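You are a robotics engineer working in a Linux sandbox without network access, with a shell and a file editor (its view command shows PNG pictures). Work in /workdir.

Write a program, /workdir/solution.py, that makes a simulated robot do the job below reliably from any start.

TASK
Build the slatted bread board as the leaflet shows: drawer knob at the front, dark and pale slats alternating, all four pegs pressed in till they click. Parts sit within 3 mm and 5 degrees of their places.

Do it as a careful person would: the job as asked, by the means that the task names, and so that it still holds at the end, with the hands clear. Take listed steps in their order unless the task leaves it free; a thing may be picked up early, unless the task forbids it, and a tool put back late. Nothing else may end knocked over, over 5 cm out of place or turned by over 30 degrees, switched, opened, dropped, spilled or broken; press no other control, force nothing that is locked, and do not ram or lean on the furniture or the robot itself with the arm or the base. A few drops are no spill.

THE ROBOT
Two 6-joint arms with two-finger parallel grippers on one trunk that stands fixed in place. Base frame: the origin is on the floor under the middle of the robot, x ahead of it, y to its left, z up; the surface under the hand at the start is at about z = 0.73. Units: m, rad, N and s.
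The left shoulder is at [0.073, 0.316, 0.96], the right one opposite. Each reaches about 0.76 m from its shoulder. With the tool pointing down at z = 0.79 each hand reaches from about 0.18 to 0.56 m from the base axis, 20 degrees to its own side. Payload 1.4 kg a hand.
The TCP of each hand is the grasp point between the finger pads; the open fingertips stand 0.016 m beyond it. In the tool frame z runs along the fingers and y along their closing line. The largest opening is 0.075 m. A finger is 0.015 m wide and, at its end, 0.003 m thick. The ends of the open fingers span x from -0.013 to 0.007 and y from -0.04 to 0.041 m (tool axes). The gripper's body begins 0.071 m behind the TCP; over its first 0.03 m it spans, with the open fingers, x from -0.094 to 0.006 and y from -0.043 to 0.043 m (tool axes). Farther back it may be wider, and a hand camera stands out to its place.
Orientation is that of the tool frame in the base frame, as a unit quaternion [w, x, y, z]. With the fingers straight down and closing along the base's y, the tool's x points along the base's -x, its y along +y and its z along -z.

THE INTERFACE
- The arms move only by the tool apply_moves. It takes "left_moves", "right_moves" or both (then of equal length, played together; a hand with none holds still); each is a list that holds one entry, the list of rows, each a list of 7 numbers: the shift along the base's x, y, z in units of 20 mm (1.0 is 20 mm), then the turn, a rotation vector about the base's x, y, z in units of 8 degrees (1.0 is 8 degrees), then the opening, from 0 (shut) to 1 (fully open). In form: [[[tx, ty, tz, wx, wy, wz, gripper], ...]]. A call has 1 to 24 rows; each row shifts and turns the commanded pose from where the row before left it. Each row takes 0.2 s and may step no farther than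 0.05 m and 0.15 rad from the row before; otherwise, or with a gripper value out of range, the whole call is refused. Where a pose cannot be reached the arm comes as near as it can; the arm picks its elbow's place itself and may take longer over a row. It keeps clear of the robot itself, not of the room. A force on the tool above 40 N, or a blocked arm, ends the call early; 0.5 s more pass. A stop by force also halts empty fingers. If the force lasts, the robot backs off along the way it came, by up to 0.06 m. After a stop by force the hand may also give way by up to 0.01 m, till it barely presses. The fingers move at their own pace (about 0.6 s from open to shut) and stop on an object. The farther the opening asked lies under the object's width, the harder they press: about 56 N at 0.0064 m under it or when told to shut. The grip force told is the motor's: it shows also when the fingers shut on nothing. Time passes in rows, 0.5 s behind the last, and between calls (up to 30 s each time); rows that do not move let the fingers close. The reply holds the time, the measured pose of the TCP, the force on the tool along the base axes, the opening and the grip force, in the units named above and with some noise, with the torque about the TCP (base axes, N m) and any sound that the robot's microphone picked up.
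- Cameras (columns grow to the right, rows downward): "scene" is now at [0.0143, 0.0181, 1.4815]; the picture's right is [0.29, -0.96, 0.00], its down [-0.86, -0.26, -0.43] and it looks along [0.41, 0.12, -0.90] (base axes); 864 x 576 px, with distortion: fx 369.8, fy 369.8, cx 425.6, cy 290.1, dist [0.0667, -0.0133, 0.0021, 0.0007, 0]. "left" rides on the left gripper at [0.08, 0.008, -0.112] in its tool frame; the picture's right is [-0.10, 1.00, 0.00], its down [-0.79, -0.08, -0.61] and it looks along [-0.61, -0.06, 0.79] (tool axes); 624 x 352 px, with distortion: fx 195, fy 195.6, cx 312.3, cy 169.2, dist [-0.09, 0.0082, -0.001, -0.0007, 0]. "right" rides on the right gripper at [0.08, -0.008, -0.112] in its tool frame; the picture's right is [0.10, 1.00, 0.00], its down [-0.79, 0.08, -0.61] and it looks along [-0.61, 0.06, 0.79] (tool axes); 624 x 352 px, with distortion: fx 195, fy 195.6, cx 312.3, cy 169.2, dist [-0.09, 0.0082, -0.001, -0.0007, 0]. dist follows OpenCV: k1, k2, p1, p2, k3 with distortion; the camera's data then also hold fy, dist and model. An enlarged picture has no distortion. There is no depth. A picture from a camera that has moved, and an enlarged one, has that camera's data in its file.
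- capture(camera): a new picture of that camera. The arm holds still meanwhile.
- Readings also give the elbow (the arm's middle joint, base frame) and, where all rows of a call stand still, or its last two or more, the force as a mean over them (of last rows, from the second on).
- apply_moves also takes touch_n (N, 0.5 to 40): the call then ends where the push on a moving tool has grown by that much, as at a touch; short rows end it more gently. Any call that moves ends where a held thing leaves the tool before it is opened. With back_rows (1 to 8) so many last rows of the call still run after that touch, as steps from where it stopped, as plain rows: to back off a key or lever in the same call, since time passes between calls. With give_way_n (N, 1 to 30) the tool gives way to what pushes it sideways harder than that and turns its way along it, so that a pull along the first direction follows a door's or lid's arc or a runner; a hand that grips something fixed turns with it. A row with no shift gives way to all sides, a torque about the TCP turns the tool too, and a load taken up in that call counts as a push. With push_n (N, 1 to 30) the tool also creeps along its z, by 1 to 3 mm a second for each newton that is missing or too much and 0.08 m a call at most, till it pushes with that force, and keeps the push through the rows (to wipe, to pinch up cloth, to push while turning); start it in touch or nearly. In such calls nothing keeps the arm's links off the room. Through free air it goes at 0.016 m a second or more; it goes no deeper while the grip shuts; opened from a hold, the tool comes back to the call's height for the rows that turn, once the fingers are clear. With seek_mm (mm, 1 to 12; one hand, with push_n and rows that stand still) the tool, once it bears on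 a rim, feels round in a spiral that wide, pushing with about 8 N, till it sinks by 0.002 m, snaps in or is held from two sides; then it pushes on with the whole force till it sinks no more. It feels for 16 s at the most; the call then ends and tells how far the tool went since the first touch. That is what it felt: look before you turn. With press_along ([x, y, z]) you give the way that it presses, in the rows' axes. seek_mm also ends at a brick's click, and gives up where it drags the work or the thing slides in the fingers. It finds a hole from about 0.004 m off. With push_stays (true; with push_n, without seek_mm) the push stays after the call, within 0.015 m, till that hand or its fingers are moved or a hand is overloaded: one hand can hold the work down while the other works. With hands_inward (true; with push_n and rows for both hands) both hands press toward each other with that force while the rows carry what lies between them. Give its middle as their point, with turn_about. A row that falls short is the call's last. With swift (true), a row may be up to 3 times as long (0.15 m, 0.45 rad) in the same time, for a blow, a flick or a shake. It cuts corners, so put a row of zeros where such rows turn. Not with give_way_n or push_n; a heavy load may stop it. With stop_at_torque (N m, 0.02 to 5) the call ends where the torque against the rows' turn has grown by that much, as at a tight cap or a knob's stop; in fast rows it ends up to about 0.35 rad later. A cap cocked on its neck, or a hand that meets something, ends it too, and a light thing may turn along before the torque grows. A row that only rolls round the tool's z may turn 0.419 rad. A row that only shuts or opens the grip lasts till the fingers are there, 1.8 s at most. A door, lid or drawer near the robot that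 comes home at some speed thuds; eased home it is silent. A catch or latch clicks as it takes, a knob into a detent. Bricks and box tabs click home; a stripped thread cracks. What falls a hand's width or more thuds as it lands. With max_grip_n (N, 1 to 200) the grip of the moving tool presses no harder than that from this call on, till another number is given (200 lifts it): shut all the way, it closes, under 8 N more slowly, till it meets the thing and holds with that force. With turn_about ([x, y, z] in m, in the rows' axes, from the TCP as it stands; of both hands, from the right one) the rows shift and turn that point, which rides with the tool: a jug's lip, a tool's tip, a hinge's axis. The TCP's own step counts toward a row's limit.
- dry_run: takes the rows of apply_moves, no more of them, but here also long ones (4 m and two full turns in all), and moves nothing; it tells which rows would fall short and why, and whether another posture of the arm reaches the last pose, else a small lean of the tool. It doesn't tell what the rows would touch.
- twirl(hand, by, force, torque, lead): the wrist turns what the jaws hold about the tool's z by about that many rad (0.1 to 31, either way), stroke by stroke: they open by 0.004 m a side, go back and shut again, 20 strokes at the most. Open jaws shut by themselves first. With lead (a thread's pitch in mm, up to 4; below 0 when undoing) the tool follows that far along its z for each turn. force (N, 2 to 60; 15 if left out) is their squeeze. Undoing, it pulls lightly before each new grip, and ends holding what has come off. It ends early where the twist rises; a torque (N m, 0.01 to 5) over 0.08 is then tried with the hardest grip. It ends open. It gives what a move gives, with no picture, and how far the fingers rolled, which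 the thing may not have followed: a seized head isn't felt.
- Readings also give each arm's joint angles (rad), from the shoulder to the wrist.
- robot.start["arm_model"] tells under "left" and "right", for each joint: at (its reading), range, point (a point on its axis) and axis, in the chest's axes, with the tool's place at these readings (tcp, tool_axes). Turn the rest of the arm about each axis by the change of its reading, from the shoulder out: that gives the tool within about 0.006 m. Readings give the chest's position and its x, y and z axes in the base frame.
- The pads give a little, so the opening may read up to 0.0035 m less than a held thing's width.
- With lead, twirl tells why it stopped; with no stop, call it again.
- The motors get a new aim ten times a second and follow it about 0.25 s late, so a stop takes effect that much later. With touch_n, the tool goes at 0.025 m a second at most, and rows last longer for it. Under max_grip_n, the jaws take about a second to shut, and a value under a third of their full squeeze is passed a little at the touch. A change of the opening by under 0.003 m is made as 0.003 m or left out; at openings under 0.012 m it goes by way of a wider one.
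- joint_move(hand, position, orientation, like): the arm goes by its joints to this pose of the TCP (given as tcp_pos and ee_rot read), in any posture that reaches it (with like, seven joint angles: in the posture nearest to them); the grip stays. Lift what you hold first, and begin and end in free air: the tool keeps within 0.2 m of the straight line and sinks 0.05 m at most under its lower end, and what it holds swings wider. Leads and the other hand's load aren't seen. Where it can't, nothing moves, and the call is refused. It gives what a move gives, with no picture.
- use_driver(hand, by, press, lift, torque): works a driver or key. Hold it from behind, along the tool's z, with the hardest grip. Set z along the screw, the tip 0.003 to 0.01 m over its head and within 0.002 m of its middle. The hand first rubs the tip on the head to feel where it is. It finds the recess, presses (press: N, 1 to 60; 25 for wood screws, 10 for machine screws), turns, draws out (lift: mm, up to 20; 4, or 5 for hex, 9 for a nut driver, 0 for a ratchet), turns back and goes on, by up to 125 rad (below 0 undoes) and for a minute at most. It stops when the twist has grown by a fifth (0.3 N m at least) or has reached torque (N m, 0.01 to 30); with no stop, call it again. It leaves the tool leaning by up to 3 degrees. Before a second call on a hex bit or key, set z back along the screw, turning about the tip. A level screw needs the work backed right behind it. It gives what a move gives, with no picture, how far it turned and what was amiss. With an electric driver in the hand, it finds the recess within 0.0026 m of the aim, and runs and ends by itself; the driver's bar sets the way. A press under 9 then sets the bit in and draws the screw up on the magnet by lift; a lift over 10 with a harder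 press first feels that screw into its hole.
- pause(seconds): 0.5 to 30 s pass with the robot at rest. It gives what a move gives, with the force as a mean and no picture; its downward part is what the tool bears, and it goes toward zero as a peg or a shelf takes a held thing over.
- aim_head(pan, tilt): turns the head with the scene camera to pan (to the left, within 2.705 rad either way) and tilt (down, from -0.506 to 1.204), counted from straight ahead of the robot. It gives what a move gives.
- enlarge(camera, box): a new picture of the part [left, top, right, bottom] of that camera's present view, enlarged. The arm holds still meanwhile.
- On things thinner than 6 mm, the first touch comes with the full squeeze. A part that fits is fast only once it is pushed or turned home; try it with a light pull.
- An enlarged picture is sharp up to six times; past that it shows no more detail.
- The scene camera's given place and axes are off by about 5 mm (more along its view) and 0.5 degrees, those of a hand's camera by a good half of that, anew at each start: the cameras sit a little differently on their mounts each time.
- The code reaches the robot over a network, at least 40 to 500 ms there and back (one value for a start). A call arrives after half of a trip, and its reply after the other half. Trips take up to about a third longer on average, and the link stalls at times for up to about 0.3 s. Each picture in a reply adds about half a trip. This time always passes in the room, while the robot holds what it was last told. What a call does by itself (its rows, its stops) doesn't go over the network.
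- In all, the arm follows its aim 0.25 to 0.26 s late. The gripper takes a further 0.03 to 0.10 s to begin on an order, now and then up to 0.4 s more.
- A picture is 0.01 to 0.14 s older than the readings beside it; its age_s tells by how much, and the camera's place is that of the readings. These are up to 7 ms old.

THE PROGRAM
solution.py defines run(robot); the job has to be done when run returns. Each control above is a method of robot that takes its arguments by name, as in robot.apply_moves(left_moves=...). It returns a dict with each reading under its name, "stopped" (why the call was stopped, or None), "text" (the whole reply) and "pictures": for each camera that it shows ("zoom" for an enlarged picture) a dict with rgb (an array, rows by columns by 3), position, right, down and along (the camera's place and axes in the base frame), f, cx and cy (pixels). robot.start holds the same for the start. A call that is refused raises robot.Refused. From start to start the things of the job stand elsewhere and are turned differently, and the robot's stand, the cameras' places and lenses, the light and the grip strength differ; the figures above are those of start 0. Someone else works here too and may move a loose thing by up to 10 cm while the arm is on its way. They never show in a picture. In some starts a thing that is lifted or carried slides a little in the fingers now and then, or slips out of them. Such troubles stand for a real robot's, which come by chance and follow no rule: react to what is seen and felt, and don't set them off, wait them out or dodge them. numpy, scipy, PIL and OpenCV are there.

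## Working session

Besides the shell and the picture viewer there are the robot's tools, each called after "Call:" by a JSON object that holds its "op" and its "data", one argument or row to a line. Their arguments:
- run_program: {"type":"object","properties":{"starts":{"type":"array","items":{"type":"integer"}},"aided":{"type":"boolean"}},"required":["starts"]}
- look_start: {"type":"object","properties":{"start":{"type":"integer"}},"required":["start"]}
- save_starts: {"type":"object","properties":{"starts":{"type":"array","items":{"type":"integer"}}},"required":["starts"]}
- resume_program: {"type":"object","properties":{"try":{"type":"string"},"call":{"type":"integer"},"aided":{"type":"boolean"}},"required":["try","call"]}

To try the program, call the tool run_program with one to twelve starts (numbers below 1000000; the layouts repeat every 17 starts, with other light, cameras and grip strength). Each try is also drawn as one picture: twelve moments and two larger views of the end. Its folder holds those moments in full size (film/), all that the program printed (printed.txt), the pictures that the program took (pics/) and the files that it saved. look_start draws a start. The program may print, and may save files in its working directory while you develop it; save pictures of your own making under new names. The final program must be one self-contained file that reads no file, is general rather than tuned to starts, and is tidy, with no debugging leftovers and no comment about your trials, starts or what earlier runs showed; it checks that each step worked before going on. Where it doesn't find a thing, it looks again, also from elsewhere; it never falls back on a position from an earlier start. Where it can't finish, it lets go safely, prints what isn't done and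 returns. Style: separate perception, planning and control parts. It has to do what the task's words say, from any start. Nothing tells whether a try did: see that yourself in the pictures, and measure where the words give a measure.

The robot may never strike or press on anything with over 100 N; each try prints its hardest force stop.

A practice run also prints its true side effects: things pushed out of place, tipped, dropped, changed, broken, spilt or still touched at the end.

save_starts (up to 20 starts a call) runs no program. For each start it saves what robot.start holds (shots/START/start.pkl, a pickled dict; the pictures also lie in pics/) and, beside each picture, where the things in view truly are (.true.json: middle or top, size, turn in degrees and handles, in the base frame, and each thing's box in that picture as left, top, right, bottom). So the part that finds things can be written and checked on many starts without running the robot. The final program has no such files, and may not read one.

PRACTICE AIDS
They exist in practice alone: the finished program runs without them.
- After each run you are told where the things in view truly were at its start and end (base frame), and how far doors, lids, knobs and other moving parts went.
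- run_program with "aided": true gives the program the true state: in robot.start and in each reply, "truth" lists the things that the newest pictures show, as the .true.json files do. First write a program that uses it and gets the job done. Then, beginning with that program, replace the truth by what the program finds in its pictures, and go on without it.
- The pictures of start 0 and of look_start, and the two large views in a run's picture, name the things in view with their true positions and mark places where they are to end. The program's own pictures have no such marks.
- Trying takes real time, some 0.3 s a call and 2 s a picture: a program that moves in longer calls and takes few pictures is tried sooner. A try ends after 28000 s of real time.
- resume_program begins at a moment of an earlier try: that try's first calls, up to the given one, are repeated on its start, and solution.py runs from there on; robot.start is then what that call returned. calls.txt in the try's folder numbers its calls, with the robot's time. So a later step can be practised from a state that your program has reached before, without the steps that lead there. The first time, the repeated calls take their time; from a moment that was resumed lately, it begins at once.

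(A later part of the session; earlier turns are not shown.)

```bash
cd /workdir; cat src/20_fit.py
```

```text
# ---------------------------------------------------------------------------
# Perception: fitting edge models to pictures
# ---------------------------------------------------------------------------

class Frame:
    """A pose that rides on a parent frame, or on the room if it has none."""

    def __init__(self, local, parent=None):
        self.local, self.parent = local.copy(), parent

    @property
    def T(self):
        return self.local if self.parent is None else self.parent.T @ self.local

    def put(self, T):
        self.local = T.copy() if self.parent is None else inverse(self.parent.T) @ T

    def ride_on(self, parent):
        T = self.T
        self.parent = parent
        self.put(T)

    def chain(self):
        return [self] + (self.parent.chain() if self.parent else [])


class Body(Frame):
    """A thing with a shape. Only the edges of a trusted body count in a fit."""

    def __init__(self, kind, local, parent=None, shape=None, trusted=True):
        super().__init__(local, parent)
        self.kind, self.trusted = kind, trusted
        self.shape = shape or SHAPES[kind]

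    @property
    def corners(self):
        return carry(self.T, self.shape.corners)

    @property
    def centre(self):
        return carry(self.T, np.mean(self.shape.bounds, 0))


def camera_pose(picture):
    u, _, vt = np.linalg.svd(np.c_[picture["right"], picture["down"], picture["along"]])
    return pose(picture["position"], u @ vt)


class View:
    """An undistorted picture and the frame of the camera that took it."""

    def __init__(self, picture, frame):
        self.frame, self.rgb = frame, picture["rgb"]
        self.image = cv2.GaussianBlur(self.rgb.astype(np.float32), (0, 0), 0.7)
        self.f = float(picture["f"])
        self.middle = np.array([picture["cx"], picture["cy"]], float)
        self.size = np.array(self.rgb.shape[1::-1])

    def project(self, points):
        local = carry(inverse(self.frame.T), points)
        depth = local[..., 2]
        return local[..., :2] / np.maximum(depth, 1e-3)[..., None] * self.f + self.middle, depth

    def shows(self, points, margin=3):
        uv, depth = self.project(points)
        return (depth > 0.02) & ((uv > margin) & (uv < self.size - 1 - margin)).all(-1)

    def rays(self, uv):
        """Directions through pixels, scaled to unit depth."""
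        return np.c_[(uv - self.middle) / self.f, np.ones(len(uv))] @ self.frame.T[:3, :3].T

    def sample(self, uv):
        uv = uv.astype(np.float32)
        return cv2.remap(self.image, uv[..., 0], uv[..., 1], cv2.INTER_LINEAR,
                         borderMode=cv2.BORDER_REPLICATE)


def cast(origin, rays, bodies):
    """Depth, shaded colour and body number (-1: table) that each ray meets first."""
    depth = np.where(rays[:, 2] < -1e-3, (TABLE_Z - origin[2]) / np.minimum(rays[:, 2], -1e-3), 9.0)
    colour = np.tile(np.array(COLOURS["table"], float), (len(rays), 1))
    owner = np.full(len(rays), -1)
    for number, body in enumerate(bodies):
        T = body.T
        start, local = (origin - T[:3, 3]) @ T[:3, :3], rays @ T[:3, :3]
        reciprocal = 1 / np.where(np.abs(local) < 1e-9, 1e-9, local)

        def through(low, high, among):
            a, b = (low - start) * reciprocal[among], (high - start) * reciprocal[among]
            enter, leave = np.minimum(a, b).max(1), np.maximum(a, b).min(1)
            return among[(enter <= leave) & (leave > 0) & (enter < depth[among])]

        near = through(*body.shape.bounds, np.arange(len(rays)))
        for planes, albedo, low, high in body.shape.solids if len(near) else ():
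            some = through(low, high, near)
            if not len(some):
                continue
            slope = local[some] @ planes[:, :3].T
            slope[np.abs(slope) < 1e-9] = 1e-9
            t = -(planes[:, :3] @ start + planes[:, 3]) / slope
            entries = np.where(slope < 0, t, -np.inf)
            enter, leave = entries.max(1), np.where(slope > 0, t, np.inf).min(1)
            hit = (enter <= leave) & (enter > 0) & (enter < depth[some])
            rise = planes[entries.argmax(1)[hit], :3] @ T[2, :3]
            some = some[hit]
            depth[some], owner[some] = enter[hit], number
            colour[some] = albedo * (0.62 + 0.38 * rise)[:, None]
    return depth, colour, owner


def outline_points(view, body, gap):
    """Points about gap pixels apart on all edges of a body, with tangents, in its frame."""
    shape, to_camera = body.shape, inverse(view.frame.T) @ body.T
    eye = inverse(to_camera)[:3, 3]
    lines = list(shape.lines)
    for foot, top, radius in shape.tubes:
        axis = unit(top - foot)
        toward = (eye - foot) - axis * ((eye - foot) @ axis)
        sine = radius / max(np.linalg.norm(toward), 1e-6)
        for side in (-1, 1) if sine < 0.9 else ():
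            out = unit(toward) * sine + side * np.sqrt(1 - sine ** 2) * np.cross(axis, unit(toward))
            lines.append((foot + out * radius, top + out * radius))
    points, tangents = [], []
    if lines:
        ends = np.array(lines)
        seen = carry(to_camera, ends)
        scale = view.f / np.maximum(seen[..., 2].mean(1), 0.08)
        along = ends[:, 1] - ends[:, 0]
        counts = np.clip(np.linalg.norm(along, axis=1) * scale / gap, 1, 60).astype(int)
        line = np.repeat(np.arange(len(lines)), counts)
        part = (np.concatenate([np.arange(n) for n in counts]) + 0.5) / counts[line]
        points.append(ends[line, 0] + part[:, None] * along[line])
        tangents.append(unit(along)[line])
    for centre, across, radius in shape.rings:
        size = radius * view.f / max(carry(to_camera, centre)[2], 0.05)
        if size > 2.5:
            count = int(np.clip(9 * size / gap, 8, 28))
            a = np.arange(count) * 2 * np.pi / count
            points.append(centre + radius * np.c_[np.cos(a), np.sin(a)] @ across.T)
            tangents.append(np.c_[-np.sin(a), np.cos(a)] @ across.T)
    if not points:
        return np.zeros((0, 3)), np.zeros((0, 3))
    return np.vstack(points), np.vstack(tangents)


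CONTRAST = np.array([[0.33, 0.34, 0.33], [1.1, 0.0, -1.1], [-0.8, 1.6, -0.8]])


class Edges:
    """The model edges that a view should show, and how strong an edge the
    picture has at each distance up to reach pixels from them."""

    def __init__(self, view, bodies, measured, reach, gap):
        self.view, self.reach, self.bodies = view, reach, bodies
        local, world, ahead, owner = [], [], [], []
        for body in measured:
            points, tangents = outline_points(view, body, gap)
            local.append(points)
            world.append(carry(body.T, points))
            ahead.append(carry(body.T, points + 1e-4 * tangents))
            owner.append(np.full(len(points), bodies.index(body)))
        local, world, ahead, owner = (np.concatenate(x) for x in (local, world, ahead, owner))
        uv, depth = view.project(world)
        along = view.project(ahead)[0] - uv
        steep = np.linalg.norm(along, axis=1) < 0.25e-4 * view.f / np.maximum(depth, 1e-3)
        keep = view.shows(world) & ~steep
        local, owner, uv, depth = local[keep], owner[keep], uv[keep], depth[keep]
        normal = unit(along[keep]) @ np.array([[0.0, 1.0], [-1.0, 0.0]])

        sides = np.vstack([uv + k * normal for k in (-2.2, -0.5, 0.5, 2.2)])
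        met, colour, met_owner = cast(view.frame.T[:3, 3], view.rays(sides), bodies)
        met, met_owner = met.reshape(4, -1), met_owner.reshape(4, -1)
        shade = np.log(colour + 12).reshape(4, -1, 3) @ CONTRAST.T
        step, wide_step = shade[2] - shade[1], shade[3] - shade[0]
        slack = 0.7 * MM + 3 * depth / view.f
        on_it = ((met_owner[1:3] == owner) & (np.abs(met[1:3] - depth) < 3 * slack)).any(0)
        hiding = np.array([b.kind == "robot" for b in bodies] + [False])[met_owner].any(0)
        keep = (on_it & (met[1:3].min(0) > depth - 3 * slack) & ~hiding
                & (np.linalg.norm(step, axis=1) > 0.1)
                & (np.linalg.norm(wide_step - step, axis=1) < 0.6 * np.linalg.norm(step, axis=1)))
        self.local, self.owner, self.uv = local[keep], owner[keep], uv[keep]
        self.normal, self.depth = normal[keep], depth[keep]
        self.noise = np.hypot(0.5, 0.2 * MM * view.f / self.depth)
        self.strength = self._profiles(step[keep])

    def _profiles(self, step):
        if not len(step):
            return np.zeros((0, 2 * self.reach + 1))
        distances = np.arange(-self.reach - 3, self.reach + 4)
        rgb = self.view.sample(self.uv[:, None] + distances[:, None] * self.normal[:, None])
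        change = np.gradient(rgb, axis=1) / (gaussian_filter1d(rgb, 4, axis=1) + 12) @ CONTRAST.T
        wanted = unit(step * (0.7, 1, 1))
        agreeing = np.einsum("ntc,nc->nt", change, wanted)
        purity = agreeing / (np.linalg.norm(change, axis=2) + 1e-6)
        size = np.minimum(np.linalg.norm(step, axis=1), 0.8)[:, None]
        strength = np.maximum(agreeing, 0) * np.clip(purity / 0.6, 0, 1) / (0.2 * size)
        return strength[:, 3:-3]

    def peaks(self, count=4):
        """Distances and weights of the strongest edges across each model point."""
        s = self.strength
        before, here, after = s[:, :-2], s[:, 1:-1], s[:, 2:]
        height = np.where((here > before) & (here >= after) & (here > 0.15), here, 0)
        best = np.argsort(-height, axis=1)[:, :count]
        before, here, after, height = (np.take_along_axis(x, best, 1)
                                       for x in (before, here, after, height))
        fine = 0.5 * (after - before) / np.maximum(2 * here - before - after, 1e-6)
        return best + 1 - self.reach + np.clip(fine, -0.5, 0.5), np.tanh(1.5 * height)

    def linearise(self, frames):
        """How far the points have moved across their edges, and the derivative by the frames."""
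        poses = np.array([b.T for b in self.bodies])[self.owner]
        world = np.einsum("nij,nj->ni", poses[:, :3, :3], self.local) + poses[:, :3, 3]
        uv, depth = self.view.project(world)
        moved = ((uv - self.uv) * self.normal).sum(1)
        slope = np.c_[self.normal * self.view.f, -((uv - self.view.middle) * self.normal).sum(1)]
        slope = (slope / np.maximum(depth, 0.02)[:, None]) @ self.view.frame.T[:3, :3].T
        jacobian = np.zeros((len(world), 6 * len(frames)))
        for k, frame in enumerate(frames):
            sign = np.array([frame in b.chain() for b in self.bodies], float)[self.owner]
            sign -= frame in self.view.frame.chain()
            some = np.flatnonzero(sign)
            T, pull = frame.T, slope[some] * sign[some, None]
            jacobian[some, 6 * k:6 * k + 3] = pull @ T[:3, :3]
            jacobian[some, 6 * k + 3:6 * k + 6] = np.cross(world[some] - T[:3, 3], pull) @ T[:3, :3]
        return moved, jacobian


class Fit:
    """Moves the free frames till the bodies' edges lie on those of the pictures.

    free maps each frame to the spread of its present pose, which is its prior.
    """

    def __init__(self, views, bodies, free, measured=None):
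        self.views, self.bodies, self.frames = views, list(bodies), list(free)
        self.measured = list(measured or [b for b in bodies if b.trusted])
        self.priors = [f.local.copy() for f in self.frames]
        self.sigma = np.concatenate([free[f] for f in self.frames] or [[]])
        self.covariance = np.diag(self.sigma ** 2)
        self.edges = []

    def measure(self, reach, gap):
        """reach is the search distance in metres at the depth of the measured bodies."""
        self.edges = []
        for view in self.views:
            depths = [view.project(b.centre)[1] for b in self.measured if view.shows(b.corners).any()]
            pixels = reach * view.f / max(np.median(depths or [1.0]), 0.1)
            self.edges.append(Edges(view, self.bodies, self.measured,
                                    int(np.clip(pixels, 5, 70)), gap))

    def apply(self, change):
        for frame, six in zip(self.frames, change.reshape(-1, 6)):
            frame.local = frame.local @ nudge(six)

    def strayed(self):
        return np.concatenate([offset(p, f.local) for p, f in zip(self.priors, self.frames)])

    def undo(self):
        for frame, prior in zip(self.frames, self.priors):
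            frame.local = prior.copy()

    def search(self, reach, tries=1500):
        """Tries poses drawn from the priors, narrowing down on the best."""
        self.measure(reach, 16)
        random = np.random.default_rng(0)
        jacobians = [e.linearise(self.frames)[1].astype(np.float32) for e in self.edges]
        start = self.strayed()
        draws = random.normal(size=(tries, len(self.sigma))) * self.sigma - start
        draws[0] = 0
        for blur in (0.12, 0.07, 0.04, 0.02):
            score = -0.5 * (((draws + start) / self.sigma) ** 2).sum(1)
            for e, jacobian in zip(self.edges, jacobians):
                width = max(blur * e.reach, 1.0)
                soft = gaussian_filter1d(np.tanh(1.5 * e.strength), width, axis=1, mode="constant")
                soft = np.pad(np.tanh(soft * (0.6 + 0.8 * width)), ((0, 0), (1, 1)))
                at = np.rint(jacobian @ draws.T.astype(np.float32)).astype(int) + e.reach + 1
                score += np.take_along_axis(soft, np.clip(at, 0, 2 * e.reach + 2), 1).sum(0)
            best = draws[np.argsort(-score)[:tries // 40]]
            parents = best[random.integers(len(best), size=(3, tries))]
            draws = (parents[0] + 0.5 * (parents[1] - parents[2])
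                     + random.normal(size=draws.shape) * self.sigma * blur)
            draws[:len(best)] = best
        self.apply(best[0])
        return self

    def refine(self, *reaches):
        for reach in reaches:
            self.measure(reach, 7 if reach < 2 * MM else 12)
            peaks = [e.peaks() for e in self.edges]
            for narrowing in (0.6, 0.45, 0.3, 0.2, 0.12, 0.08):
                normal = np.diag(self.sigma ** -2.0)
                pull = -self.strayed() / self.sigma ** 2
                for e, (distance, weight) in zip(self.edges, peaks):
                    moved, jacobian = e.linearise(self.frames)
                    width = np.maximum(narrowing * e.reach, 1.6 * e.noise)[:, None]
                    miss = distance - moved[:, None]
                    like = weight * np.exp(-0.5 * (miss / width) ** 2)
                    total = like.sum(1)
                    miss = (like * miss).sum(1) / np.maximum(total, 1e-9)
                    weighted = jacobian.T * (total / (total + 0.25) / (2.5 * e.noise) ** 2)
                    normal += weighted @ jacobian
                    pull += weighted @ miss
                self.covariance = np.linalg.inv(normal)
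                self.apply(self.covariance @ pull)
        return self

    def support(self, bodies=None):
        """The share of the bodies' visible edge points that the pictures bear out, and their count."""
        wanted = np.array([bodies is None or b in bodies for b in self.bodies])
        good = count = 0
        for e in self.edges:
            distance, weight = e.peaks()
            miss = np.abs(distance - e.linearise([])[0][:, None])
            found = ((miss < 2.2 * e.noise[:, None]) & (weight > 0.3)).any(1)
            good += found[wanted[e.owner]].sum()
            count += wanted[e.owner].sum()
        return good / max(count, 1), int(count)

    def doubt(self, frame):
        k = 6 * self.frames.index(frame)
        return np.sqrt(np.diag(self.covariance)[k:k + 6])
```

```bash
cd /workdir; cat src/25_find.py; cat dev/lib.py; cat dev/exp_common.py
```

```text
# ---------------------------------------------------------------------------
# Perception: finding the parts in the scene camera's pictures
# ---------------------------------------------------------------------------

def hues(rgb):
    """Log brightness, red against blue, and green against both."""
    log = np.log(np.asarray(rgb, np.float32) + 8)
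    r, g, b = log[..., 0], log[..., 1], log[..., 2]
    return np.stack([(r + g + b) / 3, r - b, g - (r + b) / 2], -1)


def ramp(x, low, high):
    return np.clip((x - low) / (high - low), 0, 1)


def likeness(colour, hue):
    """How like a material each pixel is; hue is taken relative to the mats' hue."""
    light, red, green = np.moveaxis(hue, -1, 0)
    plain = ramp(np.abs(green - 0.03), 0.17, 0.09)
    return {
        "mat": lambda: ramp(red, 0.25, 0.12) * ramp(light, -0.9, -0.55) * plain,
        "table": lambda: ramp(np.abs(red - 0.6), 0.22, 0.14) * ramp(light, -0.35, -0.15) * plain,
        "wood": lambda: ramp(red, 0.7, 0.88) * ramp(light, -0.9, -0.3) * plain,
        "pale": lambda: ramp(np.abs(red - 0.42), 0.22, 0.1) * ramp(light, 0.05, 0.45) * plain,
        "dark": lambda: (ramp(red, 0.28, 0.42) * ramp(light, -0.05, -0.25)
                         * ramp(np.abs(green + 0.1), 0.15, 0.07)),
        "green": lambda: ramp(green, 0.12, 0.2),
        "red": lambda: ramp(green, -0.2, -0.3) * ramp(red, 0.7, 0.95),
    }[colour]()


def mat_hue(views):
    hue = np.vstack([hues(v.image[::4, ::4]).reshape(-1, 3) for v in views])
    lit = hue[hue[:, 0] > 4.3]
    bluest = np.percentile(lit[:, 1], 3)
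    return np.median(lit[lit[:, 1] < bluest + 0.1], axis=0)


class PlanView:
    """Pictures of one camera, laid flat onto level planes over the table."""

    CELL = 2 * MM

    def __init__(self, views, low, high, reference):
        self.views, self.reference, self.low = views, reference, np.array(low, float)
        xs, ys = (np.arange(a, b, self.CELL) for a, b in zip(low, high))
        self.xy = np.stack(np.meshgrid(xs, ys, indexing="ij"), -1)

    def points(self, z):
        return np.dstack([self.xy, np.full(self.xy.shape[:2], z)])

    def map(self, colour, z, known=()):
        """Likeness to a colour on the plane at z, without what the known bodies explain."""
        points = self.points(z)
        result = np.zeros(points.shape[:2], np.float32)
        for view in self.views:
            like = likeness(colour, hues(view.sample(view.project(points)[0])) - self.reference)
            result = np.where(view.shows(points, 0), like, result)
        return (result * ~self.covered(known, z)).astype(np.float32)

    def covered(self, bodies, z, grow=1):
        """Where the bodies appear on the plane at z."""
        eye = self.views[0].frame.T[:3, 3]
        mask = np.zeros(self.xy.shape[:2], np.uint8)
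        for body in bodies:
            for corners in body.shape.pieces:
                rays = carry(body.T, corners) - eye
                flat = eye[:2] + rays[:, :2] * (z - eye[2]) / np.minimum(rays[:, 2:], -0.05)
                cells = np.rint((flat - self.low) / self.CELL).astype(np.int32)[:, ::-1]
                cv2.fillConvexPoly(mask, cv2.convexHull(cells.copy()), 1)
        return cv2.dilate(mask, np.ones((3, 3)), iterations=grow) > 0

    def matches(self, picture, inside, size, yaws, count, apart):
        """The best places (score, x, y, yaw) of a figure; inside(x, y, margin) draws it in mm."""
        steps = np.arange(-size, size + 1, self.CELL / MM)
        x, y = np.meshgrid(steps, steps, indexing="ij")
        best, best_yaw = np.full(picture.shape, -1.0), np.zeros(picture.shape)
        for yaw in yaws:
            u, v = x * np.cos(yaw) + y * np.sin(yaw), y * np.cos(yaw) - x * np.sin(yaw)
            core, rim = inside(u, v, 0), inside(u, v, 9) & ~inside(u, v, 2)
            kernel = (core / core.sum() - 0.8 * rim / rim.sum()).astype(np.float32)
            score = cv2.filter2D(picture, -1, kernel, borderType=cv2.BORDER_CONSTANT)
            best_yaw[score > best] = yaw
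            best = np.maximum(best, score)
        found = []
        for _ in range(count):
            cell = np.unravel_index(best.argmax(), best.shape)
            if best[cell] < 0.15:
                break
            (cx, cy), yaw = self.xy[cell], best_yaw[cell]
            found.append((best[cell], cx, cy, yaw))
            dx, dy = np.moveaxis((self.xy - (cx, cy)) / MM, -1, 0)
            best[inside(dx * np.cos(yaw) + dy * np.sin(yaw),
                        dy * np.cos(yaw) - dx * np.sin(yaw), apart)] = -1
        return found


def rectangle(half_x, half_y, middle_y=0):
    return lambda x, y, m: (np.abs(x) <= half_x + m) & (np.abs(y - middle_y) <= half_y + m)


def disc(radius):
    return lambda x, y, m: np.hypot(x, y) <= radius + m


def peg_figure(x, y, margin):
    """A lying peg, seen about its middle, with the head toward +y."""
    return rectangle(4, 31)(x, y, margin) | rectangle(8, 6, 25)(x, y, margin)


def lying_peg(x, y, z, yaw):
    """The pose of a peg that lies on its head's rim and its tip, given its middle."""
    return (flat_pose(x, y, z + 6.3 * MM, yaw) @ turn(x=-85.3 * DEG)
            @ pose((0, 0, -PEG_LENGTH / 2 * MM)))


# colour, figure seen from above, its middle in the body's frame, and its height
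FIGURES = {
    "mat": ("mat", rectangle(155, 160), 0, MAT_HEIGHT),
    "base": ("wood", rectangle(100, 110), 0, BASE_TOP),
    "drawer": ("green", rectangle(74, 103), -11, 16),
    "rail": ("wood", rectangle(12, 110), 0, 28),
    "back": ("wood", rectangle(8, 75), 0, 26),
    "keeper": ("dark", rectangle(12, 110), 0, 7),
    "dark": ("dark", rectangle(6, 94), 0, 9),
    "pale": ("pale", rectangle(6, 94), 0, 12),
    "holder": ("pale", disc(10), 0, 28),
    "peg": ("red", peg_figure, 0, 6),
}
KIT = {"base": 1, "drawer": 1, "rail": 2, "back": 1, "keeper": 2, "dark": 4, "pale": 3, "peg": 4}
RACK_HEIGHT = 16
FLAT = spread((5, 5, 0.05), (0.02, 0.02, 2))


def footprint_has(body, xy, margin=0.0):
    low, high = body.shape.bounds
    local = (np.asarray(xy)[..., :2] - body.T[:2, 3]) @ body.T[:2, :2]
    return ((local > low[:2] - margin) & (local < high[:2] + margin)).all(-1)


def ground_z(bodies, xy):
    """The height of the table, mat or base at a place."""
    tops = [b.corners[:8, 2].max() for b in bodies
            if b.kind in ("mat", "base") and footprint_has(b, xy)]
    return max(tops + [TABLE_Z])


def levelled(T, z):
    return flat_pose(T[0, 3], T[1, 3], z, yaw_of(T))


def lay_flat(body, bodies):
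    """Takes the rest of the tilt and height out of a body that lies level on something known."""
    T, ground = body.T, ground_z(bodies, body.centre) if body.kind != "base" else TABLE_Z
    for z in (ground, TABLE_Z + RACK_HEIGHT * MM):
        if abs(T[2, 3] - z) < 3.5 * MM and angle_between(T[:3, 2], UP) < 1.6 * DEG:
            body.put(levelled(T, z))
            return True
    return False


class Finder:
    """Proposes poses from colour and keeps those that the edges bear out."""

    def __init__(self, plan, bodies):
        self.plan, self.bodies = plan, bodies

    def guesses(self, kind, x, y, yaw):
        ground = TABLE_Z if kind in ("mat", "base") else ground_z(self.bodies, (x, y))
        if kind in ("keeper", "dark", "pale") and abs(ground - TABLE_Z - MAT_HEIGHT * MM) < MM:
            ground = TABLE_Z + RACK_HEIGHT * MM
        eye = self.plan.views[0].frame.T[:3, 3]
        _, _, middle, height = FIGURES[kind]
        drawn_at = self.plane(kind)
        x, y = eye[:2] + ((x, y) - eye[:2]) * (ground + height * MM - eye[2]) / (drawn_at - eye[2])
        if kind == "peg":
            return [lying_peg(x, y, ground, yaw + k * np.pi) for k in (0, 1)]
        quarters = {"mat": (0, 1), "base": (0, 1, 2, 3), "drawer": (0, 2), "rail": (0, 2)}
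        return [flat_pose(x, y, ground, yaw + k * np.pi / 2) @ pose((0, -middle * MM, 0))
                for k in quarters.get(kind, (0,))]

    @staticmethod
    def plane(kind):
        return TABLE_Z + (FIGURES[kind][3] + (0 if kind in ("mat", "base") else MAT_HEIGHT)) * MM

    def settle(self, body, searching=True):
        """Fits one body from a rough pose; gives its support and the number of its edge points."""
        level = body.kind in ("mat", "base", "holder")
        if body.kind == "peg":
            rough = fine = spread((3, 1.5, 4), (1.5, 6, 0.01))
        else:
            rough = spread((5, 5, 0.05), (0.02, 0.02, 2))
            fine = rough if level else spread((4, 4, 4), (2, 1.5, 2))
        others = [b for b in self.bodies if b is not body] + [body]
        if searching:
            Fit(self.plan.views, others, {body: rough}, [body]).search(14 * MM, 600)
        fit = Fit(self.plan.views, others, {body: fine}, [body]).refine(5 * MM, 3 * MM, 1.9 * MM)
        return fit.support()

    def find(self, kind, count, least=0.6):
        """Adds up to count more bodies of a kind; gives the new ones."""
        colour, figure, _, _ = FIGURES[kind]
        explained = [b for b in self.bodies if b.kind not in ("mat", "robot")
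                     and (b.kind != "base" or colour == "wood")]
        picture = self.plan.map(colour, self.plane(kind), explained)
        size = int(np.linalg.norm(np.ptp(SHAPES[kind].corners, axis=0)) / MM / 4) * 2 + 14
        yaws = {"holder": [0], "peg": np.arange(0, 360, 10), "mat": np.arange(0, 90, 3)}
        yaws = np.array(yaws.get(kind, np.arange(0, 180, 3))) * DEG
        found = []
        for _, x, y, yaw in self.plan.matches(picture, figure, size, yaws, 2 * count + 3, 3):
            trials = [Body(kind, T) for T in self.guesses(kind, x, y, yaw)]
            scores = [self.settle(b) for b in trials]
            (share, points), body = max(zip(scores, trials), key=lambda pair: pair[0][0])
            if share > least and points > 15 and not self.clashes(body):
                self.bodies.append(body)
                found.append(body)
            if len(found) == count:
                break
        return found

    def clashes(self, body):
        """Whether a body's axis runs inside another one, so that it is a double."""
        low, high = body.shape.bounds
        along = np.eye(3)[np.argmax(high - low)] * (high - low).max()
        axis = carry(body.T, (low + high) / 2 + np.linspace(-0.4, 0.4, 9)[:, None] * along)
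        for other in self.bodies:
            if other.kind not in ("mat", "base", "robot", "drawer") or other.kind == body.kind:
                local, (a, b) = carry(inverse(other.T), axis), other.shape.bounds
                if ((local > a) & (local < b)).all(1).sum() > 4:
                    return True
        return False

    def find_standing_pegs(self):
        found = []
        for holder in [b for b in self.bodies if b.kind == "holder"]:
            peg = Body("peg", holder.T)
            head = carry(peg.T, (0, 0, PEG_LENGTH * MM))
            red = self.plan.map("red", head[2])[np.linalg.norm(self.plan.xy - head[:2], axis=2) < 6 * MM]
            if len(red) and red.mean() > 0.6 and not self.clashes_peg(peg):
                fit = Fit(self.plan.views, self.bodies + [peg], {peg: spread(0.5, (1, 1, 0.01))}, [peg])
                if fit.refine(3 * MM, 1.9 * MM).support()[0] > 0.55:
                    self.bodies.append(peg)
                    found.append(peg)
        return found

    def clashes_peg(self, peg):
        return any(b.kind == "peg" and np.linalg.norm(b.centre - peg.centre) < 6 * MM
                   for b in self.bodies)


import glob,os,pickle,json,time,sys
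os.environ.setdefault('OMP_NUM_THREADS','1'); os.environ.setdefault('OPENBLAS_NUM_THREADS','1')
for _f in sorted(glob.glob('/workdir/src/*.py')): exec(compile(open(_f).read(),_f,'exec'))
np.set_printoptions(precision=2,suppress=True,linewidth=170)
def draw(fit,k=0,sc=2):
    e=fit.edges[k]; im=cv2.resize(e.view.rgb[:,:,::-1],None,fx=sc,fy=sc,interpolation=cv2.INTER_CUBIC)
    d,w=e.peaks(); mv=e.linearise([])[0]
    ok=((np.abs(d-mv[:,None])<2.2*e.noise[:,None])&(w>0.3)).any(1)
    for uv,o in zip(e.uv+mv[:,None]*e.normal,ok):
        cv2.circle(im,tuple(np.round(((uv+0.5)*sc-0.5)*8).astype(int)),10,(0,255,0) if o else (255,0,255),-1,cv2.LINE_AA,3)
    return im
def grid(ims,nc):
    h=max(i.shape[0] for i in ims); w=max(i.shape[1] for i in ims)
    ims=[np.pad(i,((0,h-i.shape[0]),(0,w-i.shape[1]),(0,0))) for i in ims]
    while len(ims)%nc: ims.append(np.zeros_like(ims[0]))
    return np.vstack([np.hstack(ims[i:i+nc]) for i in range(0,len(ims),nc)])
KIND={'bread board base':'base','notched rail':'rail','back rail':'back','crumb drawer':'drawer','dark slat':'dark','pale slat':'pale','keeper strip':'keeper','locking peg':'peg'}
def truth_bodies(truth):
    out=[]
    for t in truth:
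        k=KIND[t['name']]
        if t['tilt']>1: continue
        a=t['yaw']*DEG+(np.pi/2 if k in('back','dark','pale') else 0)
        T=flat_pose(t['centre'][0],t['centre'][1],t['foot_top_z'][0],a)
        if k=='drawer': T=T@pose((0,0.0195,0))
        out.append(Body(k,T))
    return out
def six(v): return np.r_[v[:3]*1e3,v[3:]/DEG]
def undist(p):
    K=np.array([[p['f'],0,p['cx']],[0,p['fy'],p['cy']],[0,0,1]]); K2=K.copy(); K2[1,1]=p['f']
    return dict(p,rgb=cv2.undistort(p['rgb'],K,np.array(p['dist'],float),None,K2))
def survey_tiles(tiles,verbose=True):
    cam=Frame(camera_pose(tiles[0])); views=[View(p,cam) for p in tiles]
    plan=PlanView(views,(0.15,-0.56),(0.72,0.70),mat_hue(views)); B=[]; F=Finder(plan,B); t=time.time()
    F.find('mat',2,0.35); F.find('base',1,0.45)
    free={cam:spread(5,0.5)}; free.update({b:FLAT for b in B})
    f=Fit(views,B,free).refine(5*MM,3*MM,1.9*MM)
    for k in ('drawer','rail','back','keeper','dark','pale'): F.find(k,KIT[k],0.5)
    F.find('holder',4,0.5); n=len(F.find_standing_pegs())
    if n<4: F.find('peg',4-n,0.5)
    pre={b:(b.T[2,3],angle_between(b.T[:3,2],UP)) for b in B}
    free={cam:spread(5,0.5)}
    for b in B: free[b]=FLAT if b.kind in('mat','holder') or (b.kind!='peg' and lay_flat(b,B)) else spread(2,(2,2,2 if b.kind!='peg' else 0.01))
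    f=Fit(views,B,free).refine(3*MM,1.9*MM)
    if verbose:
        print('time',time.time()-t,plan.reference)
        for b in B: print(b.kind,b.centre*1e3,round(yaw_of(b.T)/DEG,1),round(angle_between(b.T[:3,2],UP)/DEG,1),np.round(f.support([b]),2),'pre',round(pre[b][0]*1e3,1),round(pre[b][1]/DEG,1))
    return cam,views,B,f
import numpy as np, pickle, time
from scipy.spatial.transform import Rotation as Rot
def Rq(q): return Rot.from_quat([q[1],q[2],q[3],q[0]]).as_matrix()
def rv(R): return Rot.from_matrix(R).as_rotvec()
def ex(v): return Rot.from_rotvec(v).as_matrix()
DOWN=np.diag([-1.,1,-1])
def ori(yaw=0,pitch=0,roll=0):
    return ex([0,0,np.radians(yaw)])@ex([0,-np.radians(pitch),0])@ex([np.radians(roll),0,0])@DOWN
class Bot:
    def __init__(s,robot):
        s.r=robot; s.last=robot.start; s.log=[('start',robot.start)]
        s.cmd={h:[np.array(s.last[h+'_tcp_pos']),Rq(s.last[h+'_ee_rot'])] for h in('left','right')}
        s.g={h:s.last[h+'_width']/0.075 for h in('left','right')}
        s.g={h:min(1,v) for h,v in s.g.items()}
    def pos(s,h): return np.array(s.last[h+'_tcp_pos'])
    def rot(s,h): return Rq(s.last[h+'_ee_rot'])
    def rows(s,h,rows,tag='',**kw):
        r=s.r.apply_moves(**{h+'_moves':[rows]},**kw); s.last=r; s.log.append((tag,r))
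        if r['stopped']:
            print('STOP',tag,r['stopped']); s.cmd[h]=[s.pos(h),s.rot(h)]
        return r
    def rel(s,h,d=(0,0,0),w=(0,0,0),g=None,n=None,tag='',hold=0,**kw):
        d=np.array(d,float); w=np.array(w,float)
        if g is not None: s.g[h]=g
        if n is None: n=max(1,int(np.ceil(max(np.linalg.norm(d)/0.03,np.linalg.norm(w)/0.12))))
        s.cmd[h]=[s.cmd[h][0]+d,ex(w)@s.cmd[h][1]]
        rows=[[*map(float,d/n/0.02),*map(float,w/n/np.radians(8)),s.g[h]]]*n+[[0,0,0,0,0,0,s.g[h]]]*hold
        while rows:
            r=s.rows(h,rows[:24],tag,**kw); rows=rows[24:]
            if r['stopped']: break
        return r
    def go(s,h,p,R,**kw):
        return s.rel(h,np.array(p)-s.cmd[h][0],rv(R@s.cmd[h][1].T),**kw)
    def err(s,h):
        return np.round((s.pos(h)-s.cmd[h][0])*1e3,1),np.round(np.degrees(rv(s.rot(h)@s.cmd[h][1].T)),2)
    def zoom(s,cam,box,tag=''):
        r=s.r.enlarge(camera=cam,box=[float(b) for b in box]); s.log.append((tag,dict(r,state={k:v for k,v in s.last.items() if k!='pictures'}))); return r
    def cap(s,cam,tag=''):
        r=s.r.capture(camera=cam); s.log.append((tag,dict(r,state={k:v for k,v in s.last.items() if k!='pictures'}))); return r
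    def save(s): pickle.dump(s.log,open('log.pkl','wb'))
```

View /workdir/start0/pics/000_scene.png

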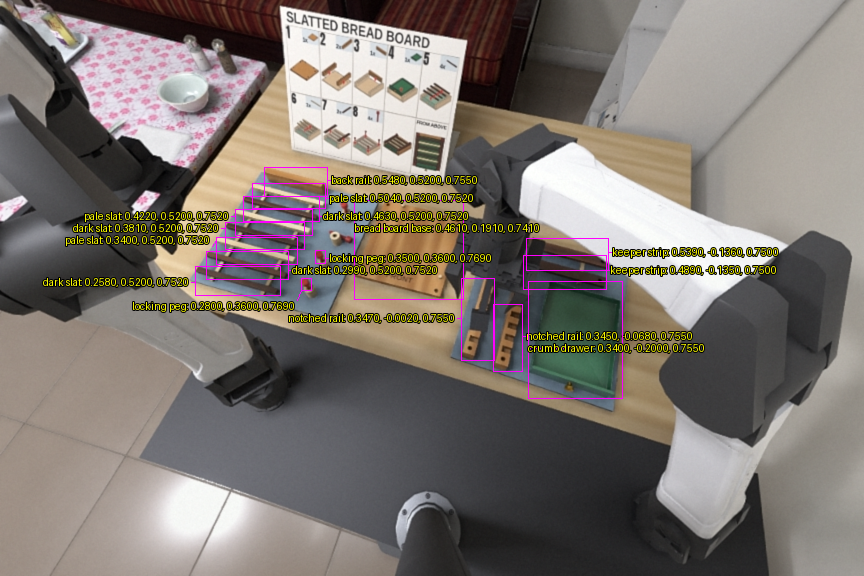

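```bash
cd /workdir; cat solution.py | head -80; cat dev/t2.py; cat dev/t5.py; cat dev/t6.py; ls runs/005_start13 runs/005_start13/pics; python3 -c "
import pickle
L=pickle.load(open('runs/005_start13/log.pkl','rb'))
print([t for t,_ in L])
for t in L[0][1]['truth']: print(t)
print(L[0][1]['arm_model'])
"
```

```text
import numpy as np, pickle, time
from scipy.spatial.transform import Rotation as Rot
def Rq(q): return Rot.from_quat([q[1],q[2],q[3],q[0]]).as_matrix()
def rv(R): return Rot.from_matrix(R).as_rotvec()
def ex(v): return Rot.from_rotvec(v).as_matrix()
DOWN=np.diag([-1.,1,-1])
def ori(yaw=0,pitch=0,roll=0):
    return ex([0,0,np.radians(yaw)])@ex([0,-np.radians(pitch),0])@ex([np.radians(roll),0,0])@DOWN
class Bot:
    def __init__(s,robot):
        s.r=robot; s.last=robot.start; s.log=[('start',robot.start)]
        s.cmd={h:[np.array(s.last[h+'_tcp_pos']),Rq(s.last[h+'_ee_rot'])] for h in('left','right')}
        s.g={h:s.last[h+'_width']/0.075 for h in('left','right')}
        s.g={h:min(1,v) for h,v in s.g.items()}
    def pos(s,h): return np.array(s.last[h+'_tcp_pos'])
    def rot(s,h): return Rq(s.last[h+'_ee_rot'])
    def rows(s,h,rows,tag='',**kw):
        r=s.r.apply_moves(**{h+'_moves':[rows]},**kw); s.last=r; s.log.append((tag,r))
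        if r['stopped']:
            print('STOP',tag,r['stopped']); s.cmd[h]=[s.pos(h),s.rot(h)]
        return r
    def rel(s,h,d=(0,0,0),w=(0,0,0),g=None,n=None,tag='',hold=0,**kw):
        d=np.array(d,float); w=np.array(w,float)
        if g is not None: s.g[h]=g
        if n is None: n=max(1,int(np.ceil(max(np.linalg.norm(d)/0.03,np.linalg.norm(w)/0.12))))
        s.cmd[h]=[s.cmd[h][0]+d,ex(w)@s.cmd[h][1]]
        rows=[[*map(float,d/n/0.02),*map(float,w/n/np.radians(8)),s.g[h]]]*n+[[0,0,0,0,0,0,s.g[h]]]*hold
        while rows:
            r=s.rows(h,rows[:24],tag,**kw); rows=rows[24:]
            if r['stopped']: break
        return r
    def go(s,h,p,R,**kw):
        return s.rel(h,np.array(p)-s.cmd[h][0],rv(R@s.cmd[h][1].T),**kw)
    def err(s,h):
        return np.round((s.pos(h)-s.cmd[h][0])*1e3,1),np.round(np.degrees(rv(s.rot(h)@s.cmd[h][1].T)),2)
    def zoom(s,cam,box,tag=''):
        r=s.r.enlarge(camera=cam,box=[float(b) for b in box]); s.log.append((tag,dict(r,state={k:v for k,v in s.last.items() if k!='pictures'}))); return r
    def cap(s,cam,tag=''):
        r=s.r.capture(camera=cam); s.log.append((tag,dict(r,state={k:v for k,v in s.last.items() if k!='pictures'}))); return r
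    def save(s): pickle.dump(s.log,open('log.pkl','wb'))
def run(robot):
    b=Bot(robot)
    tr=robot.start['truth']
    b.go('left',[0.36,0.10,0.86],ori(),g=0.3)
    b.go('right',[0.33,-0.12,0.90],ori(90,50))
    b.zoom('right',[150,0,474,183],'side')
    b.go('left',[0.36,0.10,0.86],ori(-90),g=0.3)
    b.zoom('right',[150,0,474,183],'side')
    b.go('left',[0.36,0.12,0.80],ori(0),g=0.3)
    b.zoom('right',[120,0,504,216],'side')
    b.go('left',[0.16,0.42,0.97],ori(),g=0.3)
    # grasp a rail and show its underside to the left camera
    t=[t for t in tr if t['name']=='notched rail'][0]; x,y,z=t['centre']
    h='right'
    b.go(h,[x,y,0.88],ori(),g=0.7); b.go(h,[x,y,0.81],ori()); b.zoom(h,[60,0,564,283],'pre')
    b.go(h,[x,y,0.762],ori()); b.zoom(h,[60,0,564,283],'pre')
    r=b.rel(h,g=0); print(r['right_width'],r['right_finger_force'],b.err(h))
    b.zoom(h,[60,0,564,283],'held')
    b.go(h,[x,y,0.84],ori()); print(b.err(h),b.last['right_wrist_force']); b.zoom(h,[60,0,564,283],'held')
    b.go(h,[0.36,-0.02,0.95],ori(0,0,0)); b.go(h,[0.36,0.0,1.0],ori(0,0,80)); print(b.err(h))
    b.go('left',[0.33,0.25,1.05],ori(-90,65),g=1); b.zoom('left',[120,0,504,216],'under'); b.zoom('left',[230,40,400,136],'under')
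    b.cap('scene')
    b.save()
from lib import *
def fk(m,q):
    T=pose(m['tcp'],np.array(m['tool_axes']).T)
    for i in reversed(range(7)):
        if i==2: continue
        R=rotation(np.array(m['axis'][i])*(q[i]-m['at'][i])); p=np.array(m['point'][i])
        T=pose(p-R@p,R)@T
    return pose((0,0,0.96))@T
if __name__=='__main__':
  for s in (13,4):
    L=pickle.load(open(f'/workdir/runs/005_start{s}/log.pkl','rb'))
    am=L[0][1]['arm_model']
    for t,r in L:
        if t.startswith('cal'):
            h=t[4:]; st=r['state']; q=st[h+'_joint angles']
            Tr=pose(st[h+'_tcp_pos'],from_quaternion(st[h+'_ee_rot']))
            C=camera_pose(r['pictures']['zoom'])
            print(h,np.array(q),six(offset(Tr,fk(am[h],q))),six(offset(np.eye(4),inverse(Tr)@C)),st[h+'_width'])
    for h in am:
        m=am[h]; P=np.array(m['point']); print(h,np.linalg.norm(np.diff(P,axis=0),axis=1)*1e3, carry(inverse(pose(m['tcp'],np.array(m['tool_axes']).T)),P[4:])*1e3)
from lib import *
def feat(rgb):
    l=np.log(np.asarray(rgb,np.float32)+8); return np.stack([l.mean(-1),l[...,0]-l[...,2],l[...,1]-0.5*(l[...,0]+l[...,2])],-1)
for s in range(17):
    d=pickle.load(open(f'/workdir/shots/{s}/start.pkl','rb')); p=undist(d['pictures']['scene'])
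    tr=json.load(open(f'/workdir/shots/{s}/pics/000_scene.true.json'))['things']
    B=truth_bodies(tr); cam=Frame(camera_pose(p)); v=View(p,cam)
    f=Fit([v],B,{cam:spread(5,0.5)}).search(15*MM).refine(5*MM,4*MM)
    X,Y=np.meshgrid(np.arange(0.1,0.8,0.001),np.arange(-0.6,0.8,0.001),indexing='ij')
    o=v.sample(v.project(np.stack([X,Y,X*0+0.738],-1))[0]); F=feat(o)
    blue=((F[...,1]<-0.17)&(F[...,0]>4.2)).astype(np.uint8)
    base=B[0].T[:3,3]; out=[]
    mat=np.median(F[blue>0],0)
    blue=cv2.morphologyEx(blue,cv2.MORPH_OPEN,np.ones((3,3)))
    blue[(X<base[0]-0.25)|(X>base[0]+0.16)|(abs(Y-base[1])>0.5)]=0
    for side in (1,-1):
        ij=np.argwhere((blue>0)&((Y-base[1])*side>0))
        (ci,cj),(w,h),a=cv2.minAreaRect(ij.astype(np.float32))
        if a>45: w,h,a=h,w,a-90
        if a<-45: w,h,a=h,w,a+90
        out.append(np.array([ci+100,cj-600,w,h,a]).round(0))
    c={}
    for b in B:
        P={'base':[(x,y,12) for x in range(-70,70,10) for y in range(-70,70,10)],'drawer':[(x,y,2) for x in range(-50,50,10) for y in range(-70,70,10)],'keeper':[(0,y,9) for y in range(-80,80,5)],'dark':[(0,y,12) for y in range(-80,80,5)],'pale':[(0,y,12) for y in range(-80,80,5)],'peg':[(0,0,62)]}.get(b.kind)
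        if P: c.setdefault(b.kind,[]).append(feat(v.sample(v.project(carry(b.T,np.array(P)*MM))[0][None])[0]))
    P=[(base[0]+x,base[1]+y,0.73) for x in (0.15,0.17,-0.2,-0.22) for y in np.arange(-0.1,0.1,0.01)]
    c['table']=[feat(v.sample(v.project(np.array(P))[0][None])[0])]
    print(s,*out,mat,*[f'{k[:4]}{np.median(np.vstack(c[k]),0)-mat}' for k in ('base','table','pale','dark','drawer','peg') if k in c])
from lib import *
for s in sys.argv[1:]:
    L=pickle.load(open(f'/workdir/runs/005_start{s}/log.pkl','rb'))
    cam,views,B,f=survey_tiles([r['pictures']['zoom'] for t,r in L if t=='tile'],s==sys.argv[-1])
    print(s,{k:sum(b.kind==k for b in B) for k in SHAPES})
    pickle.dump([(b.kind,b.T) for b in B]+[('cam',cam.T)],open(f'/workdir/tmp/map{s}.pkl','wb'))
cv2.imwrite('/workdir/tmp/a.png',grid([draw(f,0,2)[0:,300:1400],draw(f,2,2)[0:,200:1100]],2))
runs/005_start13:
calls.txt
film
film.png
log.pkl
pics
printed.txt
solution.py

runs/005_start13/pics:
000_left.json
000_left.png
000_right.json
000_right.png
000_scene.json
000_scene.png
003_scene.json
003_scene.png
004_zoom.json
004_zoom.png
005_zoom.json
005_zoom.png
006_zoom.json
006_zoom.png
008_zoom.json
008_zoom.png
011_zoom.json
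011_zoom.png
013_zoom.json
013_zoom.png
016_zoom.json
016_zoom.png
020_zoom.json
020_zoom.png
022_zoom.json
022_zoom.png
026_zoom.json
026_zoom.png
029_zoom.json
029_zoom.png
031_zoom.json
031_zoom.png
034_zoom.json
034_zoom.png
038_zoom.json
038_zoom.png
040_zoom.json
040_zoom.png
048_zoom.json
048_zoom.png
054_scene.json
054_scene.png
['start', '', '', 'scene', 'tile', 'tile', 'tile', '', 'cal_left', '', 'cal_left', '', 'cal_left', '', 'cal_left', '', '', 'cal_left', '', 'cal_left', '', '', 'cal_right', '', 'cal_right', '', 'cal_right', '', 'cal_right', '', '', 'cal_right', '', 'cal_right', '', '', '', 'touch', '', 'dowel', 'grip', 'pull', '', '', 'end']
{'name': 'bread board base', 'centre': [0.544, -0.02, 0.741], 'size': [0.2, 0.22, 0.022], 'yaw': -82.0, 'tilt': 0, 'foot_top_z': [0.73, 0.752]}
{'name': 'notched rail', 'centre': [0.431, -0.205, 0.755], 'size': [0.024, 0.22, 0.034], 'yaw': -86.0, 'tilt': 0, 'foot_top_z': [0.738, 0.772]}
{'name': 'notched rail', 'centre': [0.435, -0.271, 0.755], 'size': [0.024, 0.22, 0.034], 'yaw': -86.0, 'tilt': 0, 'foot_top_z': [0.738, 0.772]}
{'name': 'back rail', 'centre': [0.649, 0.331, 0.755], 'size': [0.151, 0.016, 0.034], 'yaw': -89.0, 'tilt': 0, 'foot_top_z': [0.738, 0.772]}
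{'name': 'crumb drawer', 'centre': [0.444, -0.403, 0.755], 'size': [0.149, 0.223, 0.034], 'yaw': -86.0, 'tilt': 0, 'foot_top_z': [0.738, 0.772]}
{'name': 'dark slat', 'centre': [0.359, 0.325, 0.752], 'size': [0.188, 0.012, 0.012], 'yaw': -89.0, 'tilt': 0, 'foot_top_z': [0.746, 0.758]}
{'name': 'pale slat', 'centre': [0.523, 0.329, 0.752], 'size': [0.188, 0.012, 0.012], 'yaw': -89.0, 'tilt': 0, 'foot_top_z': [0.746, 0.758]}
{'name': 'dark slat', 'centre': [0.4, 0.326, 0.752], 'size': [0.188, 0.012, 0.012], 'yaw': -89.0, 'tilt': 0, 'foot_top_z': [0.746, 0.758]}
{'name': 'pale slat', 'centre': [0.441, 0.327, 0.752], 'size': [0.188, 0.012, 0.012], 'yaw': -89.0, 'tilt': 0, 'foot_top_z': [0.746, 0.758]}
{'name': 'dark slat', 'centre': [0.482, 0.328, 0.752], 'size': [0.188, 0.012, 0.012], 'yaw': -89.0, 'tilt': 0, 'foot_top_z': [0.746, 0.758]}
{'name': 'pale slat', 'centre': [0.605, 0.33, 0.752], 'size': [0.188, 0.012, 0.012], 'yaw': -89.0, 'tilt': 0, 'foot_top_z': [0.746, 0.758]}
{'name': 'dark slat', 'centre': [0.564, 0.329, 0.752], 'size': [0.188, 0.012, 0.012], 'yaw': -89.0, 'tilt': 0, 'foot_top_z': [0.746, 0.758]}
{'name': 'keeper strip', 'centre': [0.585, -0.323, 0.75], 'size': [0.024, 0.22, 0.009], 'yaw': 4.0, 'tilt': 0, 'foot_top_z': [0.746, 0.755]}
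{'name': 'keeper strip', 'centre': [0.635, -0.32, 0.75], 'size': [0.024, 0.22, 0.009], 'yaw': 4.0, 'tilt': 0, 'foot_top_z': [0.746, 0.755]}
{'name': 'locking peg', 'centre': [0.385, 0.165, 0.769], 'size': [0.016, 0.016, 0.062], 'yaw': -89.0, 'tilt': 0, 'foot_top_z': [0.738, 0.8]}
{'name': 'locking peg', 'centre': [0.455, 0.167, 0.769], 'size': [0.016, 0.016, 0.062], 'yaw': -89.0, 'tilt': 0, 'foot_top_z': [0.738, 0.8]}
{'left': {'at': [-0.503, 0.08395, 0.0, 1.63293, 1.41895, 1.58109, -0.49847], 'range': [[-2.58309, 3.01942], [-1.53589, 2.05949], [0.0, 0.0], [0.03491, 3.05433], [-1.53589, 1.53589], [0.03491, 3.10669], [-2.05949, 2.05949]], 'point': [[0.06, 0.3, -0.0409], [0.0775, 0.3096, 0.0], [0.0775, 0.3096, 0.0], [0.0969, 0.3203, 0.2631], [0.3169, 0.4413, 0.2868], [0.3519, 0.4606, 0.213], [0.3173, 0.442, 0.1775]], 'axis': [[0.0, 0.0, -1.0], [-0.482, 0.8762, 0.0], [0.0, 0.0, 0.0], [-0.482, 0.8762, 0.0], [-0.482, 0.8762, 0.0], [0.8761, 0.482, 0.0057], [-0.0001, -0.0118, 0.9999]], 'slides': [False, False, False, False, False, False, False], 'tcp': [0.2733, 0.4433, 0.0465], 'tool_axes': [[-1.0, -0.0045, -0.0001], [-0.0045, 0.9999, 0.0118], [0.0001, 0.0118, -0.9999]]}, 'right': {'at': [0.3379, 0.3187, 0.0, 1.57656, 1.25105, 1.56731, 0.33528], 'range': [[-2.58309, 3.01942], [-1.53589, 2.05949], [0.0, 0.0], [0.03491, 3.05433], [-1.53589, 1.53589], [0.03491, 3.10669], [-2.05949, 2.05949]], 'point': [[0.06, -0.3, -0.0409], [0.0789, -0.2933, 0.0], [0.0789, -0.2933, 0.0], [0.1569, -0.2659, 0.2507], [0.394, -0.1826, 0.2295], [0.431, -0.1697, 0.1553], [0.3935, -0.1827, 0.1202]], 'axis': [[0.0, 0.0, 1.0], [-0.3315, 0.9435, 0.0], [0.0, 0.0, 0.0], [-0.3315, 0.9435, 0.0], [-0.3315, 0.9435, 0.0], [-0.9435, -0.3315, 0.0048], [-0.0056, 0.0016, -1.0]], 'slides': [False, False, False, False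, False, False, False], 'tcp': [0.3488, -0.1826, -0.0106], 'tool_axes': [[-1.0, -0.0026, 0.0056], [-0.0026, 1.0, 0.0017], [-0.0056, 0.0016, -1.0]]}}
```

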